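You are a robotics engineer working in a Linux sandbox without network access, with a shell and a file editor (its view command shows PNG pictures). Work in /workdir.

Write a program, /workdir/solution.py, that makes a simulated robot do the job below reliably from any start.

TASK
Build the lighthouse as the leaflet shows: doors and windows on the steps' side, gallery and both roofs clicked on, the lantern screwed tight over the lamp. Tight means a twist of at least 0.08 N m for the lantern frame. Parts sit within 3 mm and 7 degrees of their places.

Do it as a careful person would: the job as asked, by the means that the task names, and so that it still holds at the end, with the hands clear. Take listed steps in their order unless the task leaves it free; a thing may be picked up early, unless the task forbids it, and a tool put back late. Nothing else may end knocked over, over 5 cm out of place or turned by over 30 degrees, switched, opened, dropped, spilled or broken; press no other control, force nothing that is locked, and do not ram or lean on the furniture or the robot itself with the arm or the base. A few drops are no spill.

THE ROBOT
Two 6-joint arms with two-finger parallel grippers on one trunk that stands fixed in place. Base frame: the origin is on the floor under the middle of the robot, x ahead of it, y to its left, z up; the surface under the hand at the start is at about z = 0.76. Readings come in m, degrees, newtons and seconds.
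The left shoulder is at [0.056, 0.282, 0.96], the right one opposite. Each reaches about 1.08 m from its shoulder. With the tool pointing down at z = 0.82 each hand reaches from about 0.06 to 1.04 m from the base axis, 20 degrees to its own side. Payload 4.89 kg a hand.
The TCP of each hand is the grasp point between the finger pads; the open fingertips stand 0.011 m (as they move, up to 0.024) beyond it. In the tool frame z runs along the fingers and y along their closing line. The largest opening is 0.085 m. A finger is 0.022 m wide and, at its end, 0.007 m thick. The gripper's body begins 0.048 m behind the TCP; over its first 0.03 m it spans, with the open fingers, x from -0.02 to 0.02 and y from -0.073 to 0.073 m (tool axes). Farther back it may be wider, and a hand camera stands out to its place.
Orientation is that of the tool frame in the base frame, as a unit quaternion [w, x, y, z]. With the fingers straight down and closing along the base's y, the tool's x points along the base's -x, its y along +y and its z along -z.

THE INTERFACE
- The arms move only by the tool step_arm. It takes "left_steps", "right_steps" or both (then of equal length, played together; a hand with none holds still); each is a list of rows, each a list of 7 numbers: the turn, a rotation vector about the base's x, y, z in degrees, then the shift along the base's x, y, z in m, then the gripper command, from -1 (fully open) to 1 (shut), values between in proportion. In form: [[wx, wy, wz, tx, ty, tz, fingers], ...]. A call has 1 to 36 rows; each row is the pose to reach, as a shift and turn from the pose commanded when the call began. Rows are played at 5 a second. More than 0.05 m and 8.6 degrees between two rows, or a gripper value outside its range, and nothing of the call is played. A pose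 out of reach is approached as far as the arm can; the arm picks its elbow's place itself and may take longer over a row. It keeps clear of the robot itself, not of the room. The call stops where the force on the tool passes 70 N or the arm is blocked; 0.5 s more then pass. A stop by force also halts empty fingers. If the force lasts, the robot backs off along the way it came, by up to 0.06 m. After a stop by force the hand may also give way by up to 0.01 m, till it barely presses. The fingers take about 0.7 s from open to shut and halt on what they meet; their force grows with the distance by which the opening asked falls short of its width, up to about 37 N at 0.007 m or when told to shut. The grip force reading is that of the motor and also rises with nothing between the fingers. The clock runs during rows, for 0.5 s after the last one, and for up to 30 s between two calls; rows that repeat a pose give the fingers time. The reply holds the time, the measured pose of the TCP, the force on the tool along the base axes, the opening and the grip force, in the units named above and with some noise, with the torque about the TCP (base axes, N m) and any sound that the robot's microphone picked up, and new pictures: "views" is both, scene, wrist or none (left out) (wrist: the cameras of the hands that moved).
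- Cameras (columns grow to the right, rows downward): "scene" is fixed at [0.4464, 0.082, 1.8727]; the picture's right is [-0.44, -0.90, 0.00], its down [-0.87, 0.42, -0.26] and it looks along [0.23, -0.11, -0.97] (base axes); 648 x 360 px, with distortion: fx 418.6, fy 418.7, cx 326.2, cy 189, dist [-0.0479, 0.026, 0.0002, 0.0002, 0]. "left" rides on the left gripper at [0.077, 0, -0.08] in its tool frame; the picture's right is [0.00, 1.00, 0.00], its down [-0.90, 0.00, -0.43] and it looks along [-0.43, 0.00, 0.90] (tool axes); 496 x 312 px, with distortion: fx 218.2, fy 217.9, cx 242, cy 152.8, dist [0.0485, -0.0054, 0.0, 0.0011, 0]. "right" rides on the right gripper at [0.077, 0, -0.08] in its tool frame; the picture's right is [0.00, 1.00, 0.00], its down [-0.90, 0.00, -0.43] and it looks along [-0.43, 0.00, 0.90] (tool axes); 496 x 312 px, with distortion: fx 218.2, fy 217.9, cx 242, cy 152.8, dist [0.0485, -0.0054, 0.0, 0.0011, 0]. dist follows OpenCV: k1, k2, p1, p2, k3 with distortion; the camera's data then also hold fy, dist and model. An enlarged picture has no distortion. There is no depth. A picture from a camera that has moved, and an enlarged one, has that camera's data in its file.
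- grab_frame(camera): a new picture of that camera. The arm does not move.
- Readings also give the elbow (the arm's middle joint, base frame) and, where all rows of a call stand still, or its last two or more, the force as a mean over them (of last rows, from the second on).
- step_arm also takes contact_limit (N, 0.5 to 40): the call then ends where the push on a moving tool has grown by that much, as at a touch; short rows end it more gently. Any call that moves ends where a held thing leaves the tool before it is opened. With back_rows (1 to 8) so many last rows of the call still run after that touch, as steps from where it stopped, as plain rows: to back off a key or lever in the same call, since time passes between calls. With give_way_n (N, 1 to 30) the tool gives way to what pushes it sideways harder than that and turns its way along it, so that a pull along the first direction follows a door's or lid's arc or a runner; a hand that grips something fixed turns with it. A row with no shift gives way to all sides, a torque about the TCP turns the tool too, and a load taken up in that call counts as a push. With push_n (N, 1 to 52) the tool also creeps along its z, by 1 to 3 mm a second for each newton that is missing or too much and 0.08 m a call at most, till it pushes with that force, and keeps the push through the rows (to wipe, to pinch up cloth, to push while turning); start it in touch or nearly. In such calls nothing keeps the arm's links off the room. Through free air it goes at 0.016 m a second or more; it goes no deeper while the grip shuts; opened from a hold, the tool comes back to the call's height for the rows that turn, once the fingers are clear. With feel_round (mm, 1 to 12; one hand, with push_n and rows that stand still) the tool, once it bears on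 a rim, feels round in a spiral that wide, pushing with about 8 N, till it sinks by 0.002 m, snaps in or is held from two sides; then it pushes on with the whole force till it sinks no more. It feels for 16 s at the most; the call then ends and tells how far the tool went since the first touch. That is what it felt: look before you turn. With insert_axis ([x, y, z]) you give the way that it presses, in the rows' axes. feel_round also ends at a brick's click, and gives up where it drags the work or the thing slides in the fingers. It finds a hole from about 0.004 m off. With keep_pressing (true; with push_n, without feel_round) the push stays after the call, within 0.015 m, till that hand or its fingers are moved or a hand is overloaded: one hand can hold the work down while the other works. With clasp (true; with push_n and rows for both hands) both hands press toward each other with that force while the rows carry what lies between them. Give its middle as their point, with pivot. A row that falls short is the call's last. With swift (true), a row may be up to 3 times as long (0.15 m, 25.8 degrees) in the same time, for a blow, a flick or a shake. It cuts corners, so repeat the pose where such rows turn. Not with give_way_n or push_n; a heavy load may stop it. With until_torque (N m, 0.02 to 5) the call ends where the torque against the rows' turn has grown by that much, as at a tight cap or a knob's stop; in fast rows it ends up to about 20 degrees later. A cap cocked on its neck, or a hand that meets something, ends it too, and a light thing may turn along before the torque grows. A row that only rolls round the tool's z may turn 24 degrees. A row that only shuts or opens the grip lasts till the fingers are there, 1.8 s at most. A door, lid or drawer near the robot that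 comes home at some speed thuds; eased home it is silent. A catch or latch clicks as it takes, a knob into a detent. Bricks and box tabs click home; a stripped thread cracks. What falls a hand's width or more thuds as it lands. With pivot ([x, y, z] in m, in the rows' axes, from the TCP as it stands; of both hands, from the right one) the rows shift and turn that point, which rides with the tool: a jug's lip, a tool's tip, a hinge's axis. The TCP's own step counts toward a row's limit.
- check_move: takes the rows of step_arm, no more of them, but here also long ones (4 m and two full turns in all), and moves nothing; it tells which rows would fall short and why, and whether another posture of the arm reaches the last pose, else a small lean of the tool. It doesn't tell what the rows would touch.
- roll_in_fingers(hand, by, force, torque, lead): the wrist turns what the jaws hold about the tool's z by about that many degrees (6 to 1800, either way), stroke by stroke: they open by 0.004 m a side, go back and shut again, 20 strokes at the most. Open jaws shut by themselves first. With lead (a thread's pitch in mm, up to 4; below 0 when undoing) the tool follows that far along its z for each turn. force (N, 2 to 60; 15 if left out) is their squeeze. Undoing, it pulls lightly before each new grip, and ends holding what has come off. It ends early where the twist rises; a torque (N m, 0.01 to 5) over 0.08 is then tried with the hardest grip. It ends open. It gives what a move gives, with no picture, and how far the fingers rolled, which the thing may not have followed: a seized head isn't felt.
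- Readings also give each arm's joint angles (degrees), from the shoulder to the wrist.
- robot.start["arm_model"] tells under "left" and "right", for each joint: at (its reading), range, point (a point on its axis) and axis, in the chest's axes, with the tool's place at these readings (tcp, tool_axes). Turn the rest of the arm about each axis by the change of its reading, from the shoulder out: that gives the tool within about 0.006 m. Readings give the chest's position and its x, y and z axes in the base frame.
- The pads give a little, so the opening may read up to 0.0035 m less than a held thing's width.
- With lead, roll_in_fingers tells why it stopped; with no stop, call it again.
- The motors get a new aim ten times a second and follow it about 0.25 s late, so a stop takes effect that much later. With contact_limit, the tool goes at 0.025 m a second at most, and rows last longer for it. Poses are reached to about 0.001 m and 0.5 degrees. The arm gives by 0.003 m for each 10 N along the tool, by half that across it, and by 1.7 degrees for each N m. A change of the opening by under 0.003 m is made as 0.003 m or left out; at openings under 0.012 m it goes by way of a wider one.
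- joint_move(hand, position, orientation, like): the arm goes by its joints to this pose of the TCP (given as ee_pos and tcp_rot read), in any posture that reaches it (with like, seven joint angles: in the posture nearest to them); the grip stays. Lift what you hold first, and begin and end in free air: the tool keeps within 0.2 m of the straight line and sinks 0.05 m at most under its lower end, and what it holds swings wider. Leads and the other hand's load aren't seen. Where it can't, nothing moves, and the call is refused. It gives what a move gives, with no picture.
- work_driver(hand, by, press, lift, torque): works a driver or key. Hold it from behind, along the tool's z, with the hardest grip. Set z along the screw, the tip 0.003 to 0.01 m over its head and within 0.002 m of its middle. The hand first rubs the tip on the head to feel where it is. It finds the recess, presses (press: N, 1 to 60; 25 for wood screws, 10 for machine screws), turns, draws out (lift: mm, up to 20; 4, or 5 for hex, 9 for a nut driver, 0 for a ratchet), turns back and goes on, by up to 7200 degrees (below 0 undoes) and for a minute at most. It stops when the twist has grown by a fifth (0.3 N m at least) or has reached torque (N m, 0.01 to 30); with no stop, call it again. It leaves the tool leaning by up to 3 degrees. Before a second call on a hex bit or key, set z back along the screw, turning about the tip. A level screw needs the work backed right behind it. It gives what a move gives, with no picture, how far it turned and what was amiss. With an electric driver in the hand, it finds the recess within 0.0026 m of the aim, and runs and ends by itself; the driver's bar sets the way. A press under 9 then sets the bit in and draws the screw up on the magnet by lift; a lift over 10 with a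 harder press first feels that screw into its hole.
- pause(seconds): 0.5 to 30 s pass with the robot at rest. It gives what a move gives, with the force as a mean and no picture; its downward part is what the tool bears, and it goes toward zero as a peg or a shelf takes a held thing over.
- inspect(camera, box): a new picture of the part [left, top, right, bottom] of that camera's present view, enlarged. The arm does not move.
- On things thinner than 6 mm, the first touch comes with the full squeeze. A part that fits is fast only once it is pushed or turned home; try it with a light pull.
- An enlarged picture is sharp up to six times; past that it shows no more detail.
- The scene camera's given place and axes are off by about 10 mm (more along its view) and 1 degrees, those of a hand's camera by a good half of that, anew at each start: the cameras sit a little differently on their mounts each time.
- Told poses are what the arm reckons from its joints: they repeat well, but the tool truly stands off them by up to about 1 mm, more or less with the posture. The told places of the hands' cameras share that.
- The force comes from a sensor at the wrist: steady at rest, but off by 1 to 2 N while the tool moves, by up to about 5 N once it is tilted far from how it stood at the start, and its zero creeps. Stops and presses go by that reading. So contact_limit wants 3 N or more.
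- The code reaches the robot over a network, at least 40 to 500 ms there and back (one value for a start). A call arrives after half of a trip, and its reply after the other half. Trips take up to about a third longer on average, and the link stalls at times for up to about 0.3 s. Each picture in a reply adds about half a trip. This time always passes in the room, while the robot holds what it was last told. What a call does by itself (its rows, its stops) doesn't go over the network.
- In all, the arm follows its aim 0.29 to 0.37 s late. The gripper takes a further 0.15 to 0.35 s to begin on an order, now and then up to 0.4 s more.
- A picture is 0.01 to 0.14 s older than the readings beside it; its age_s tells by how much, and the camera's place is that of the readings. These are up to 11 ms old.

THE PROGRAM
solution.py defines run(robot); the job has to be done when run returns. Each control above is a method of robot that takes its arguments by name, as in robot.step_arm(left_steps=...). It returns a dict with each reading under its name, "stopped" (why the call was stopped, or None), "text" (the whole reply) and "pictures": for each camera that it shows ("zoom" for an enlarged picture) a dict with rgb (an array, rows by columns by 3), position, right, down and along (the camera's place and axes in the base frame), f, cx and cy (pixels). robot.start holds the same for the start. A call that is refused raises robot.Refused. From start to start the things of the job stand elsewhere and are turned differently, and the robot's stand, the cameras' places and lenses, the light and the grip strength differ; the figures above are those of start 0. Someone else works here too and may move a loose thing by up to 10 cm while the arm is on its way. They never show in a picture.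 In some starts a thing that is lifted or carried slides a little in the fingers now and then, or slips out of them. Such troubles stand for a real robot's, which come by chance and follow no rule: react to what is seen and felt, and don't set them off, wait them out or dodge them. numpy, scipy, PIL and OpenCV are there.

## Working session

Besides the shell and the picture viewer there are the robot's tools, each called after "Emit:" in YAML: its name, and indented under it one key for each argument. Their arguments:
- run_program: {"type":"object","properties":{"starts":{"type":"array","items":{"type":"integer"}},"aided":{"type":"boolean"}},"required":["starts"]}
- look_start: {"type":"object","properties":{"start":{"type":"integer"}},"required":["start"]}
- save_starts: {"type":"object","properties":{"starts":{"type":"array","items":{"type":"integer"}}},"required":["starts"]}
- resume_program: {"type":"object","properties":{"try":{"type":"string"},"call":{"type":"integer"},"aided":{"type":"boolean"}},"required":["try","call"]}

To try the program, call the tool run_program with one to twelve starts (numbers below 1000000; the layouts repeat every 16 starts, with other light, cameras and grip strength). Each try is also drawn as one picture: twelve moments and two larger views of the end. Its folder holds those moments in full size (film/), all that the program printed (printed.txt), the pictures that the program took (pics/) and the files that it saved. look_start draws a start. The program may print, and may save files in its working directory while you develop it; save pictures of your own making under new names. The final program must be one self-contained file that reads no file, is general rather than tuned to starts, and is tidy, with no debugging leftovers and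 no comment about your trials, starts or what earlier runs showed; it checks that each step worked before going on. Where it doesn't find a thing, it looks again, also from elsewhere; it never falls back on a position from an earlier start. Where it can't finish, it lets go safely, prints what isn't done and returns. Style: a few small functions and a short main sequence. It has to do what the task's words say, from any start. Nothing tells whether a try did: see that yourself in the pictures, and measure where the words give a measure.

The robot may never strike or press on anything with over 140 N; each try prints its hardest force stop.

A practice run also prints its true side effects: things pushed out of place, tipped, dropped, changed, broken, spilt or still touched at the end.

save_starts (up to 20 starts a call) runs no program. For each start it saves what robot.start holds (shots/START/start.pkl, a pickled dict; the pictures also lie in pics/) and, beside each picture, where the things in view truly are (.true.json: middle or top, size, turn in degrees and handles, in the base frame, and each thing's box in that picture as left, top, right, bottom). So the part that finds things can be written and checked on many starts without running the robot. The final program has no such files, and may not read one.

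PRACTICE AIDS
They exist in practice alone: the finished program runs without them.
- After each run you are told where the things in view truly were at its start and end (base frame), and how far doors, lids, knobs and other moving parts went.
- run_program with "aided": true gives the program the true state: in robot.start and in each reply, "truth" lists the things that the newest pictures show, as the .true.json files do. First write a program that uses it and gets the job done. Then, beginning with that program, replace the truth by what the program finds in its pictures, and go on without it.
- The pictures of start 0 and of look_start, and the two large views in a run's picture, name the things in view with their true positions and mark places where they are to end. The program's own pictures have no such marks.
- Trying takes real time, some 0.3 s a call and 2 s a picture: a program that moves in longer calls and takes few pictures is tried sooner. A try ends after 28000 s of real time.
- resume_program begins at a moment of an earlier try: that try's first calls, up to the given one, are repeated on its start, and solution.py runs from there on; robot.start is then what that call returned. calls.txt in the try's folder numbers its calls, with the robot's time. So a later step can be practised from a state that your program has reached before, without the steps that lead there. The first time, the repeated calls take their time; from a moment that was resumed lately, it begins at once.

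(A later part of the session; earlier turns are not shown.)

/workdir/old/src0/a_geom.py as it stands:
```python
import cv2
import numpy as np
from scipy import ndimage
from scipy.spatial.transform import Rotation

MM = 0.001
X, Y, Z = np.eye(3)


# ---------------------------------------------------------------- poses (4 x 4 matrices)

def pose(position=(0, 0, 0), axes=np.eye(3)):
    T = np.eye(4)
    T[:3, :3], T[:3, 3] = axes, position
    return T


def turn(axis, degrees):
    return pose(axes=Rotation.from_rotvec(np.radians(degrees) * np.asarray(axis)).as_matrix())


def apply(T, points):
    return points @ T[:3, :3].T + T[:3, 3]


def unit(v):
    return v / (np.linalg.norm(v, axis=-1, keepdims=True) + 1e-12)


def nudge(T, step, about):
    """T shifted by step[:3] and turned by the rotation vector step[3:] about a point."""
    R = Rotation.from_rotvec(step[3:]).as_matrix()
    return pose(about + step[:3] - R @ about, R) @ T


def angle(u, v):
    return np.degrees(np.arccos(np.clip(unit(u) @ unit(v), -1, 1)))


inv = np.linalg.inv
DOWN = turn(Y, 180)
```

```bash
cd /workdir && ls -la . src runs && wc -l src/*
```

```text
.:
total 96
drwxr-xr-x  9 agent agent 4096 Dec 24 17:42 .
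drwxr-xr-x 22 root  root  4096 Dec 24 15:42 ..
-rw-r--r--  1 agent agent 5577 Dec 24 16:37 ba.py
-rw-r--r--  1 agent agent 1050 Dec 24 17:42 dev.py
-rw-r--r--  1 agent agent 3516 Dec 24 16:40 dims.pkl
-rw-r--r--  1 agent agent 4170 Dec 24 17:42 dims.py
-rw-r--r--  1 agent agent 1876 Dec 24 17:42 dv.py
-rw-r--r--  1 agent agent 2017 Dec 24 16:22 lib0.py
-rw-r--r--  1 agent agent  896 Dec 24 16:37 mounts.pkl
drwxr-xr-x  3 agent agent 4096 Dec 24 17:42 old
drwxr-xr-x  2 agent agent 4096 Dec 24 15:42 pics
-rw-r--r--  1 agent agent 2241 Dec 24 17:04 proto_lib.py
drwxr-xr-x 10 agent agent 4096 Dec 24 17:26 runs
drwxr-xr-x 38 agent agent 4096 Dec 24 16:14 shots
-rw-r--r--  1 agent agent 5642 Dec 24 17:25 solution.py
drwxr-xr-x  2 agent agent 4096 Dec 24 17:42 src
drwxr-xr-x  3 agent agent 4096 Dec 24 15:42 start0
-rw-r--r--  1 agent agent  527 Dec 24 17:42 t_rock.py
-rw-r--r--  1 agent agent  723 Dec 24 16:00 tile.py
drwxr-xr-x  2 agent agent 4096 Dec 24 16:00 v

runs:
total 40
drwxr-xr-x 10 agent agent 4096 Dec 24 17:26 .
drwxr-xr-x  9 agent agent 4096 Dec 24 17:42 ..
drwxr-xr-x  4 agent agent 4096 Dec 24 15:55 002_start0
drwxr-xr-x  4 agent agent 4096 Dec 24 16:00 003_start0
drwxr-xr-x  4 agent agent 4096 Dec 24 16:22 005_start0
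drwxr-xr-x  4 agent agent 4096 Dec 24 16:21 005_start16
drwxr-xr-x  4 agent agent 4096 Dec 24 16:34 006_start0
drwxr-xr-x  4 agent agent 4096 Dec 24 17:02 007_start0
drwxr-xr-x  4 agent agent 4096 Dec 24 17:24 008_start0
drwxr-xr-x  4 agent agent 4096 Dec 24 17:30 009_start0

src:
total 40
drwxr-xr-x 2 agent agent  4096 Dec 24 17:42 .
drwxr-xr-x 9 agent agent  4096 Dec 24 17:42 ..
-rw-r--r-- 1 agent agent  2530 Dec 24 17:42 a_geom.py
-rw-r--r-- 1 agent agent  4526 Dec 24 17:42 b_shape.py
-rw-r--r-- 1 agent agent  5181 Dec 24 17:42 c_parts.py
-rw-r--r-- 1 agent agent 10867 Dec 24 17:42 d_see.py
   83 src/a_geom.py
   87 src/b_shape.py
   89 src/c_parts.py
  193 src/d_see.py
  452 total
```

```bash
cd /workdir && cat src/a_geom.py src/b_shape.py src/c_parts.py
```

```text
"""Builds the model lighthouse in the leaflet's order.

Shapes of the parts are fitted to the hand cameras' pictures, which are first calibrated on the rock.
Each part is found, stood up if need be, set in its place by touch, and looked at again.
"""
from functools import lru_cache
from itertools import product

import cv2
import numpy as np
from scipy.spatial import ConvexHull
from scipy.spatial.transform import Rotation

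MM = 0.001
X, Y, Z = np.eye(3)
inv, norm = np.linalg.inv, np.linalg.norm
chance = np.random.default_rng(0)


class Mishap(Exception):
    """A step did not work."""


# ---------------------------------------------------------------- poses (4 x 4 matrices, or stacks of them)

def pose(position=(0, 0, 0), axes=np.eye(3)):
    T = np.zeros((*np.broadcast_shapes(np.shape(position)[:-1], axes.shape[:-2]), 4, 4))
    T[..., :3, :3], T[..., :3, 3], T[..., 3, 3] = axes, position, 1
    return T


def turn(axis, degrees=1):
    return pose(axes=Rotation.from_rotvec(np.multiply.outer(degrees, axis), degrees=True).as_matrix())


def rotation(T):
    """The rotation vector of a pose, in degrees."""
    return Rotation.from_matrix(T[..., :3, :3]).as_rotvec(degrees=True)


def apply(T, points):
    if np.ndim(points) == 1:
        return T[..., :3, :3] @ points + T[..., :3, 3]
    return points @ T[..., :3, :3].swapaxes(-1, -2) + T[..., None, :3, 3]


def unit(v):
    return v / (norm(v, axis=-1, keepdims=True) + 1e-12)


def angle(u, v):
    return np.degrees(np.arccos(np.clip((unit(u) * unit(v)).sum(-1), -1, 1)))


def raised(T, height):
    return pose(np.multiply.outer(height, Z)) @ T


def nudge(T, shift, spin, about):
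    """T shifted, and turned by a rotation vector (radians) about a point of its own."""
    centre = apply(T, about)
    return pose(centre + shift, Rotation.from_rotvec(spin).as_matrix()) @ pose(-centre) @ T


def leaning(axis):
    """The rotation vector (degrees) that tips the vertical onto an axis."""
    return unit(np.cross(Z, axis)) * angle(Z, axis)[..., None]


DOWN = turn(Y, 180)


def tool_pose(terms):
    """The pose of a tool from its six terms: x, y, z, lean about x and y, azimuth."""
    terms = np.asarray(terms, float)
    return pose(terms[..., :3]) @ turn(terms[..., 3:] * (1, 1, 0)) @ turn(Z, terms[..., 5]) @ DOWN


def tool_terms(T):
    lean = leaning(-T[..., :3, 2])
    level = turn(-lean) @ T
    azimuth = np.degrees(np.arctan2(-level[..., 1, :1], -level[..., 0, :1]))
    return np.concatenate([T[..., :3, 3], lean[..., :2], azimuth], -1)


# ---------------------------------------------------------------- shapes

PAINTS = "wnrkyspc"  # white, navy, red, black, yellow, stone, pale wood, cloth


def polygon(sides, phase=0.0):
    a = (np.arange(sides) + phase) * 2 * np.pi / sides
    return np.c_[np.cos(a), np.sin(a)]


SQUARE, OCTAGON, ROUND = polygon(4, 0.5) * np.sqrt(2), polygon(8, 0.5) / np.cos(np.pi / 8), polygon(36)


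def loft(outline, profile, paints, at=(0, 0, 0), twist=0):
    """A solid in mm: the outline scaled to each (rx, [ry,] z) of the profile, one paint a band."""
    rings = np.array([apply(turn(Z, twist * p[-1]), np.c_[outline * p[:-1], np.full(len(outline), p[-1])])
                      for p in profile])
    bands = [np.resize([PAINTS.index(c) for c in band], len(outline)) for band in paints]
    return (rings + at) * MM, np.resize(bands, (len(profile) - 1, len(outline)))


def post(outline, size, height, paint, at=(0, 0, 0), chamfer=0):
    size = np.broadcast_to(size, 2)
    profile = [(0, 0), (*size, 0), (*size, height - chamfer), (*(size - chamfer), height), (0, height)]
    return loft(outline, profile if chamfer else profile[:3] + profile[4:], paint, at)


def ring(inner, outer, low, high, paint):
    return loft(ROUND, [(inner, low), (outer, low), (outer, high), (inner, high), (inner, low)], paint)


class Shape:
    """The faces of some solids, with points spread over the faces and along the edges."""

    def __init__(self, solids):
        quads, paints, pairs, ends = [], [], [], []
        for rings, paint in solids:
            beside = np.roll(rings, -1, axis=1)
            face = sum(map(len, quads)) + np.arange(paint.size).reshape(paint.shape)
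            quads.append(np.stack([rings[:-1], beside[:-1], beside[1:], rings[1:]], 2).reshape(-1, 4, 3))
            paints.append(paint.ravel())
            pairs += [np.stack([face, np.roll(face, 1, axis)], -1).reshape(-1, 2) for axis in (0, 1)]
            ends += [quads[-1][:, [0, 1]], quads[-1][:, [3, 0]]]
        quads, self.paint, pairs, ends = map(np.concatenate, (quads, paints, pairs, ends))
        area = np.cross(quads[:, 2] - quads[:, 0], quads[:, 3] - quads[:, 1])
        self.normal = unit(area)
        self.triangles = np.concatenate([quads[:, :3], quads[:, [0, 2, 3]]])
        self.solids = [rings.reshape(-1, 3) for rings, _ in solids]
        self.hull = ConvexHull(np.concatenate(self.solids))
        self.corners = self.hull.points[self.hull.vertices]
        self.middle = (self.corners.min(0) + self.corners.max(0)) / 2
        self.radius = norm(self.corners - self.middle, axis=1).max()
        self.spread_over_faces(quads, norm(area, axis=1))
        self.spread_along_edges(ends, pairs)

    def spread_over_faces(self, quads, area, count=1000):
        self.face = np.searchsorted(np.cumsum(area) / area.sum(), np.arange(0.5, count) * 0.618034 % 1)
        u, v = chance.random((2, count, 1))
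        a, b, c, d = quads[self.face].swapaxes(0, 1)
        low, high = norm(a - b, axis=1)[:, None], norm(c - d, axis=1)[:, None]
        v = v * (low + high) / (low + np.sqrt(low ** 2 + v * (high ** 2 - low ** 2)))
        self.skin = (1 - v) * ((1 - u) * a + u * b) + v * ((1 - u) * d + u * c)

    def spread_along_edges(self, ends, pairs):
        along = ends[:, 1] - ends[:, 0]
        length = np.cumsum(norm(along, axis=1))
        place = np.arange(0.3 * MM, length[-1], self.radius / 28)
        edge = np.searchsorted(length, place)
        self.tangent, self.sides = unit(along[edge]), pairs[edge]
        self.edge_points = ends[edge, 1] - (length[edge] - place)[:, None] * self.tangent
        normals, paints = self.normal[self.sides], self.paint[self.sides]
        bend = angle(normals[:, 0], normals[:, 1])
        self.crisp = (bend > 32) | (paints[:, 0] != paints[:, 1])
        halo = self.edge_points + 4 * MM * unit(normals.sum(1))
        outside = (halo @ self.hull.equations[:, :3].T + self.hull.equations[:, 3]).max(1) > MM
        pick = np.searchsorted(np.cumsum(bend * outside) / (bend * outside).sum(), np.arange(0.5, 500) * 0.618034 % 1)
        self.halo, self.halo_edge, self.halo_weight = halo[pick], pick, 1 / bend[pick]


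def hidden(points, triangles):
    """Which points lie behind a triangle, seen from the origin."""
    facing = triangles[np.linalg.det(triangles) < -1e-12]
    weights = inv(facing.swapaxes(1, 2)).astype(np.float32) @ points.T.astype(np.float32)
    behind = weights.sum(1) > 1 + 0.8 * MM / norm(points, axis=1)
    return ((weights.min(1) > 0) & behind).any(0)


# ---------------------------------------------------------------- the kit and the hand (mm)

class Part(Shape):
    """A part of the kit. Its origin is the middle of its foot; doors and windows face its -y.

    seat: its x and z on the rock. base: what it sits on. entry: how far above the seat it meets that.
    widths: across the jaws, for even turns over half a round. tips: height of the fingertips on it.
    alike: in how many turns it looks nearly the same. ways: in how many turns it is right.
    """

    def __init__(self, name, solids, seat=(0, 0), base=None, entry=0, widths=(), tips=0, alike=1, ways=1, clicks=False):
        super().__init__(solids)
        self.name, self.seat, self.base = name, pose(np.array([seat[0], 0, seat[1]]) * MM), base
        self.entry, self.widths, self.tips = entry * MM, np.array(widths) * MM, tips * MM
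        self.alike, self.ways, self.clicks = alike, ways, clicks


def opening(x, y, z, half, height, paint):
    """A door or window: a frame of that paint round a navy pane."""
    return [post(SQUARE, (half, 1.5), height, paint, (x, y + 1.5, z)),
            post(SQUARE, (half - 1.5, 0.5), height - 3, "n", (x, y + 0.3, z + 1.5))]


def peg(z, half=8, height=12, outline=SQUARE, x=0):
    return post(outline, half, height, "p", (x, 0, z), 2)


def socket(half, paint, x=0):
    return post(SQUARE, half, 0.2, paint, (x, 0, -0.05))


def drum(name, foot, top, phase, z, base, top_peg):
    profile = [(0, 0), *zip(np.linspace(foot, top, 9), np.linspace(0, 52, 9)), (0, 52)]
    body = loft(polygon(36, phase / 10), profile, ["w", *["n" * 9 + "w" * 9] * 8, "w"], twist=2.77)
    solids = [body, top_peg, socket(8.3, "w"), *opening(0, -(foot + top) / 2 - 1.1, 17.2, 6.15, 17.4, "r")]
    return Part(name, solids, (-40, z), base, 12, [foot + top] * 12, 22, alike=2)


BOARD = Part("board", [post(SQUARE, (120, 155), 9, "p")])
ROCK = Part("rock", [
    loft(np.sign(polygon(48)) * abs(polygon(48)) ** 0.77,
         [(0, 0), (99.4, 59.7, 0), (100.4, 62.8, 6.1), (98, 61.4, 16.5), (90.3, 56.2, 24), (0, 24)], "s"),
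    peg(24, x=-40), *[post(polygon(16), 4, 11, "p", (x, 0, 24), 1.6) for x in (32, 58)],
    post(SQUARE, (11, 12.6), 24.6, "w", (-40, -46.6, 0)), post(SQUARE, (11, 4.2), 11.8, "w", (-40, -62, 0))], alike=2)
COTTAGE = Part("cottage", [
    post(SQUARE, (28, 20), 30, "w"), peg(30, 6, 8), socket(4.3, "w", -13), socket(4.3, "w", 13),
    *opening(-12, -21.3, 0.5, 6.6, 20.6, "w"), *opening(12, -21.3, 11, 7, 14, "r")],
    (45, 24), ROCK, 11, (40, 56), 6, alike=2)
ROOF = Part("cottage roof", [loft(SQUARE, [(0, 0), (31, 24, 0), (31, 24, 8), (31, 0.01, 24.9)], "r")],
            (45, 54), COTTAGE, 8, (48, 62), 2, ways=2, clicks=True)
PLINTH = Part("plinth", [
    loft(OCTAGON, [(0, 0), (28.3, 0), (28.3, 25), (28.3, 30), (0, 30)], "rrww"), peg(30), socket(8.3, "r"),
    *opening(0, -29.5, 1.4, 7, 21.3, "w")], (-40, 24), ROCK, 12, [56.6] * 4, 8, alike=8)
WIDE = drum("wide drum", 26.6, 23.35, 90.5, 54, PLINTH, peg(52))
MIDDLE = drum("middle drum", 23.35, 20.05, 54.5, 106, WIDE, peg(52))
NARROW = drum("narrow drum", 20.05, 16.75, 18.5, 158, MIDDLE, peg(52, 7, 10, ROUND))
GALLERY = Part("gallery", [
    loft(ROUND, [(0, 10), (7.3, 10), (7.3, 0), (17, 0), (27.5, 11), (27.5, 20), (8.6, 20), (8.6, 13), (0, 13)], "wwwwkkkk"),
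    ring(8.6, 11.2, 20, 26, "y"), ring(25.7, 26.7, 28.2, 29.2, "k")],
    (-40, 210), NARROW, 10, [55] * 12, 7, ways=24, clicks=True)
LAMP = Part("lamp", [loft(polygon(24), [(0, 0), (7.2, 0), (8, 0.8), (8, 23.2), (7.2, 24), (3, 24), (5.4, 28.1),
                                        (4.6, 31.9), (0.5, 37.4), (0, 37.4)], "y")],
            (-40, 223), GALLERY, 13, [16] * 12, 15, ways=24)
FRAME = Part("lantern frame", [ring(12.1, 16.5, 0, 8, "r"), ring(12.1, 16.5, 31, 36, "r"),
                               *[post(polygon(6), 1.1, 23, "r", (*(15.3 * at), 8)) for at in polygon(6)]],
             (-40, 230), GALLERY, 31, [33] * 12, 14, ways=24)
CAP = Part("pointed roof", [loft(ROUND, [(0, 5), (17, 5), (17, 0), (20.45, 0), (20.45, 10), (4.2, 23.5), (2.2, 26.9),
                                         (4.2, 30.7), (0.5, 37.7), (0, 37.7)], "k")],
           (-40, 261), FRAME, 5, [41] * 12, 1.8, ways=24, clicks=True)
LEAFLET_ORDER = COTTAGE, ROOF, PLINTH, WIDE, MIDDLE, NARROW, GALLERY, LAMP, FRAME, CAP

OPEN, PAD = 85 * MM, 11 * MM  # the widest opening; half a finger's width


def fingertips(width):
    """How far the fingertips stand beyond the TCP at an opening."""
    return np.sqrt((57.15 * MM) ** 2 - (width / 2 - 5.3 * MM) ** 2) - 32.6 * MM


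@lru_cache(None)
def hand(millimetres):
    """The gripper with its camera at an opening, in the tool frame."""
    tip, half = fingertips(millimetres * MM) / MM, millimetres / 2
    fingers = [post(SQUARE, size, height, "k", (0, side * (half + out), tip - back)) for side in (-1, 1)
               for size, height, out, back in (((11, 3.7), 37.5, 3.7, 37.5), ((7.5, 3.5), 33, 11, 37.5), ((19, 12), 20, 15, 57))]
    links = post(SQUARE, (20, max(half + 31, 62)), 50, "k", (0, 0, -98))
    return Shape([*fingers, links, post(OCTAGON, 42, 130, "k", (0, 0, -202)), post(SQUARE, (80, 22), 37, "k", (25, 0, -115))])
```

```bash
cd /workdir && cat src/d_see.py dv.py t_rock.py
```

```text
# ---------------------------------------------------------------- pictures

COLOURS = [("w", 200, 195, 185), ("w", 150, 140, 125), ("w", 250, 250, 245), ("n", 28, 30, 85), ("n", 45, 60, 90), ("r", 190, 35, 30), ("r", 170, 55, 40),
           ("r", 110, 20, 18), ("k", 35, 32, 30), ("k", 65, 58, 52), ("y", 205, 150, 20), ("y", 240, 220, 120), ("s", 135, 128, 115),
           ("p", 215, 180, 122), ("p", 150, 115, 72), ("c", 22, 80, 150), ("c", 10, 42, 85)]


def colour_features(rgb):
    log = np.log(np.asarray(rgb, np.float32) + 12)
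    return np.stack([(log[..., 0] - log[..., 1]) / 0.08, (log[..., 2] - log[..., 1]) / 0.10, log.mean(-1) / 0.3], -1)


def paint_shares(rgb):
    """For each paint, how likely each pixel is to show it."""
    features = colour_features(rgb)
    shares = np.zeros((len(PAINTS), *rgb.shape[:2]), np.float32)
    for paint, *colour in COLOURS:
        shares[PAINTS.index(paint)] += (1 + ((features - colour_features(colour)) ** 2).sum(-1) / 4) ** -3
    return shares / shares.sum(0)


def told_place(picture):
    axes = np.column_stack([picture[name] for name in ("right", "down", "along")])
    return pose(picture["position"], Rotation.from_matrix(axes).as_matrix())


class Shot:
    """A picture without distortion. mount, shared by a camera's shots, corrects its told place.

    screens are the shapes, with their poses, that stand in the way.
    """

    def __init__(self, picture, mount, screens=()):
        self.rgb, self.f, self.centre = picture["rgb"], picture["f"], np.float32([picture["cx"], picture["cy"]])
        if "dist" in picture:
            lens = np.array([[self.f, 0, picture["cx"]], [0, picture["fy"], picture["cy"]], [0, 0, 1]])
            self.rgb = cv2.undistort(self.rgb, lens, picture["dist"], None, np.where(lens == picture["fy"], self.f, lens))
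        self.told, self.mount = told_place(picture), mount
        self.screens = np.concatenate([np.zeros((0, 3, 3))] + [apply(T, shape.triangles) for shape, T in screens])
        self.smooth = cv2.GaussianBlur(self.rgb.astype(np.float32), (0, 0), 0.8)
        blind = np.pad(np.zeros(np.subtract(self.rgb.shape[:2], 2), np.uint8), 1, constant_values=1)
        for shape, T in screens:
            for solid in (apply(inv(self.camera) @ T, solid) for solid in shape.solids):
                if solid[:, 2].min() > 0.01:
                    cv2.fillConvexPoly(blind, cv2.convexHull(self.pixels(solid).astype(np.int32)), 1)
        self.shares = paint_shares(self.smooth) - 2 * blind

    @property
    def camera(self):
        return self.told @ self.mount

    def pixels(self, points):
        """Where points, given in the camera's frame, appear."""
        return points[..., :2] * (self.f / np.maximum(points[..., 2:], 0.01)) + self.centre

    def sees(self, points, shape, T):
        """Which points of a shape at T, both in the camera's frame, are in plain view."""
        pixels = self.pixels(points)
        inside = ((pixels > 3) & (pixels < np.array(self.rgb.shape[1::-1]) - 4)).all(-1)
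        return inside & ~hidden(points, np.concatenate([apply(T, shape.triangles), apply(inv(self.camera), self.screens)]))

    def share(self, paint, pixels):
        """The share of a paint at pixels; less 2 where the picture ends or is screened."""
        _, height, width = self.shares.shape
        u, v = (np.clip(pixels[..., i] + 0.5, 0, size - 1).astype(np.int32) for i, size in enumerate((width, height)))
        return self.shares.take((paint * height + v) * width + u)


# ---------------------------------------------------------------- searching pictures by colour

def likeness(shape, shots, poses, count=150):
    """For each pose, how far the shape's paints show within its outline and end there (up to 1)."""
    skin, face, halo, edge = shape.skin[:count], shape.face[:count], shape.halo[:count], shape.halo_edge[:count]
    shown, seen = np.zeros((2, 2, len(poses)))
    for shot in shots:
        T = (inv(shot.camera) @ poses).astype(np.float32)
        eye = -(T[:, None, :3, 3] @ T[:, :3, :3])[:, 0]
        front, *sides = [eye @ np.float32(shape.normal[faces].T) - np.float32(shape.normal[faces] * points).sum(1)
                         for faces, points in [(face, skin), *((s, shape.edge_points[edge]) for s in shape.sides[edge].T)]]
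        outline = (sides[0] * sides[1] < 0) * np.float32(shape.halo_weight[:count])
        for i, (points, faces, weight) in enumerate([(skin, face, front.clip(0)), (halo, shape.sides[edge, 0], outline)]):
            share = shot.share(shape.paint[faces], shot.pixels(apply(T, np.float32(points))))
            weight = weight * (share >= 0) / (weight.sum(1, keepdims=True) + 1e-9)
            shown[i] += (weight * share).sum(1)
            seen[i] += weight.sum(1)
    return shown[0] / (seen[0] + 0.2) - 0.6 * shown[1] / (seen[1] + 0.01)


def evolve(shape, shots, poses, spread, swing, rounds=9):
    """The best pose, and its likeness, among ever smaller changes (m, degrees) of the best ones so far."""
    for size in 0.75 ** np.arange(rounds):
        best = poses[np.argsort(-likeness(shape, shots, poses))[:20]]
        shift, spin = chance.normal(size=(2, 200, 3)) * chance.uniform(0.2, 1, (2, 200, 1)) * size
        poses = np.concatenate([best, nudge(best.repeat(10, 0), shift * spread, np.radians(spin * swing), shape.middle)])
    scores = likeness(shape, shots, poses, 500)
    return scores.max(), poses[scores.argmax()]


def resting(shape, places, tips):
    """Poses with the shape tipped as given, turned at random, and resting on these places."""
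    T = turn(Z, chance.uniform(0, 360, len(places))) @ tips
    lowest = (T[:, 2, :3] @ shape.corners.T).min(1)
    return pose(places - apply(T, shape.middle) * (1, 1, 0) - np.outer(lowest, Z)) @ T


def tipped(shape, count, least, most):
    """Random ways to tip a shape by between these angles."""
    return turn(X, chance.uniform(least, most, count)) @ turn(Z, chance.uniform(0, 360, count))


# ---------------------------------------------------------------- fitting a shape to the edges in pictures

def visible_edges(shot, shape, T):
    """Edge points in view: index, place and direction across in the picture, paints before and after."""
    T = inv(shot.camera) @ T
    points = apply(T, shape.edge_points)
    front = np.einsum("nsk,nk->ns", shape.normal[shape.sides] @ T[:3, :3].T, points) < 0
    index = np.flatnonzero((front[:, 0] != front[:, 1]) | (front[:, 0] & shape.crisp))
    index = index[shot.sees(points[index], shape, T)]
    pixels = shot.pixels(points[index])
    along = unit(shot.pixels(points[index] + 0.1 * MM * shape.tangent[index] @ T[:3, :3].T) - pixels)
    return index, pixels, along[:, ::-1] * (-1, 1), np.where(front[index], shape.paint[shape.sides[index]], -1)


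def match_edges(shot, shape, T, reach):
    """Looks across each visible edge, as far as reach, for the edge in the picture, and says how clear it is."""
    index, pixels, across, paints = visible_edges(shot, shape, T)
    if not len(index):
        return index, pixels, across, np.zeros(0)
    span = max(reach * shot.f / norm(apply(T, shape.middle) - shot.camera[:3, 3]), 2)
    steps = np.arange(-int(span) - 2, int(span) + 3)
    line = pixels[:, None] + steps[:, None] * across[:, None]
    lines = [np.float32(line + side * across[:, None, ::-1] * (-1, 1)) for side in (-1.5, 0, 1.5)]
    colour = np.sqrt(np.mean([cv2.remap(shot.smooth, at, None, cv2.INTER_LINEAR, None, cv2.BORDER_REPLICATE) for at in lines], 0) + 10)
    slope = norm(colour[:, 2:] - colour[:, :-2], axis=2)
    before, here, after = slope[:, :-2], slope[:, 1:-1], slope[:, 2:]
    score = (here >= before) * (here > after) * here ** 2 / (here ** 2 + 0.35 ** 2)
    for side, shift in ((0, -2.5), (1, 2.5)):
        share = shot.share(paints[:, side, None], line[:, 2:-2] + shift * across[:, None]) % 2
        score *= np.where(paints[:, side, None] < 0, 1, 0.3 + 0.7 * np.minimum(2.5 * share, 1))
    rows, best = np.arange(len(index)), (score * np.exp(-(steps[2:-2] / span) ** 2) * here ** 0.25).argmax(1)
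    before, here, after = before[rows, best], here[rows, best], after[rows, best]
    offset = steps[2:-2][best] + np.clip((after - before) / (4 * here - 2 * before - 2 * after + 1e-6), -0.5, 0.5)
    return index, pixels + offset[:, None] * across, across, score[rows, best]


def edge_errors(shot, shape, T, match):
    """How far matched edges lie off (m), and how that changes with the shape's and the camera's pose."""
    index, found, across, _ = match
    world = apply(T, shape.edge_points[index])
    points = apply(inv(shot.camera), world)
    error = ((shot.pixels(points) - found) * across).sum(1) * points[:, 2] / shot.f
    push = np.c_[across, -(across * points[:, :2]).sum(1) / points[:, 2]]
    push_world = push @ shot.camera[:3, :3].T
    return error, np.c_[push_world, np.cross(world - apply(T, shape.middle), push_world), -push, -np.cross(points, push)]


def weighed(shots, shape, T, matches, slack):
    """The errors of all matches, their slopes, and weights that fall off beyond the slack."""
    error, slopes = map(np.concatenate, zip(*[edge_errors(shot, shape, T, m) for shot, m in zip(shots, matches)]))
    return error, slopes, np.concatenate([m[3] for m in matches]) / (1 + (error / slack) ** 2)


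def fit(shape, shots, T, reaches=(4, 2.5, 1.5, 1, 0.7), fixed=()):
    """The pose near T at which the shape's edges meet the pictures'. fixed: shifts (0-2) and turns (3-5) to leave out."""
    damping = np.diag(np.repeat([0.2, 0.2 * shape.radius ** 2], 3) + 1e9 * np.isin(range(6), fixed))
    for reach in np.multiply(reaches, MM):
        matches = [match_edges(shot, shape, T, reach) for shot in shots]
        for _ in range(3):
            error, slopes, weight = weighed(shots, shape, T, matches, 0.4 * reach)
            J = slopes[:, :6]
            step = np.linalg.solve(J.T * weight @ J + damping, -J.T @ (weight * error))
            T = nudge(T, step[:3], step[3:], shape.middle)
    return T


def agreement(shape, shots, T):
    """For each edge point that should be in view, how well the pictures show it there (0 to 1)."""
    return weighed(shots, shape, T, [match_edges(shot, shape, T, MM) for shot in shots], 0.5 * MM)[2]


def fit_mount(shape, shots, poses):
    """Corrects the camera's mount so that a shape's poses, fitted shot by shot, become one, and returns that."""
    matches = [match_edges(shot, shape, T, MM) for shot, T in zip(shots, poses)]
    T, mount = poses[0], shots[0].mount
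    for slack in np.geomspace(20 * MM, 0.4 * MM, 10):
        error, J, weight = weighed(shots, shape, T, matches, slack)
        step = np.linalg.solve(J.T * weight @ J + 1e-6 * np.eye(12), -J.T @ (weight * error))
        T = nudge(T, step[:3], step[3:6], shape.middle)
        mount[:] = mount @ nudge(np.eye(4), step[6:9], step[9:], np.zeros(3))
    return T
# dev helpers on top of src/
import glob,pickle,json,sys,time,os
for f in sorted(glob.glob('/workdir/src/*.py')): exec(compile(open(f).read(),f,'exec'))
from PIL import Image
np.set_printoptions(precision=2,suppress=True,linewidth=200)
NAMES={'lighthouse rock':ROCK,'brick plinth':PLINTH,'wide tower drum':WIDE,'middle tower drum':MIDDLE,'narrow tower drum':NARROW,'little lamp':LAMP,'cottage':COTTAGE,'gallery':GALLERY,'lantern frame':FRAME,'pointed lantern roof':CAP,'cottage roof':ROOF}
def draw(shot,items,scale=1,text=None):
    im=cv2.resize(shot.rgb,None,fx=scale,fy=scale,interpolation=cv2.INTER_CUBIC)
    for shape,T in items:
        idx,pix,ac,pa=visible_edges(shot,shape,T)
        for p in pix: cv2.circle(im,tuple(np.round((p+.5)*scale-.5).astype(int).tolist()),0 if scale<=1.5 else 1,(0,255,0),-1)
    if text: cv2.putText(im,text,(3,14),0,.45,(255,0,255),1)
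    return im
PAL=np.array([(255,255,255),(60,0,160),(255,0,0),(0,0,0),(255,255,0),(130,130,130),(200,150,90),(0,130,255)],float)
def paints(shot): return (np.einsum('phw,pc->hwc',shot.shares%2,PAL)*np.where(shot.shares[0]<0,.5,1)[...,None]).astype(np.uint8)
def montage(ims,out='v/a.png',cols=3):
    h=max(i.shape[0] for i in ims);w=max(i.shape[1] for i in ims)
    W=np.zeros((h*((len(ims)+cols-1)//cols),w*cols,3),np.uint8)
    for k,i in enumerate(ims): W[(k//cols)*h:(k//cols)*h+i.shape[0],(k%cols)*w:(k%cols)*w+i.shape[1]]=i
    Image.fromarray(W).save(out)
def truth(s):
    T={}
    for f in glob.glob(f'/workdir/shots/{s%16}/pics/*.true.json')+glob.glob(f'/workdir/shots/{s%16+16}/pics/*.true.json'):
        for t in json.load(open(f))['things']:
            if t['name'] in NAMES: T[NAMES[t['name']]]=t
    return T
def yaw(T): return np.degrees(np.arctan2(T[1,0],T[0,0]))
def wrap(a,p=360): return (a+p/2)%p-p/2
def quat(p,q): return pose(p,Rotation.from_quat(np.roll(q,-1)).as_matrix())
exec(open('dv.py').read())
ims=[]
for s in range(36):
    st=pickle.load(open(f'shots/{s}/start.pkl','rb')); t=truth(s)[ROCK]; t0=time.time()
    shots=[Shot(st['pictures']['scene'],np.eye(4))]
    P=resting(ROCK,chance.uniform((.4,-.5,.76),(1.0,.5,.76),(6000,3)),np.eye(4))
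    sc,T=evolve(ROCK,shots,P,np.array([15,15,5])*MM,np.array([0,0,20]))
    print(s,round(sc,2),(T[:3,3]-[*t['centre'][:2],.76])/MM,round(wrap(yaw(T)-t['yaw']),1),round(time.time()-t0,2))
    if s<12: ims.append(draw(shots[0],[(ROCK,T)]))
montage(ims)
```

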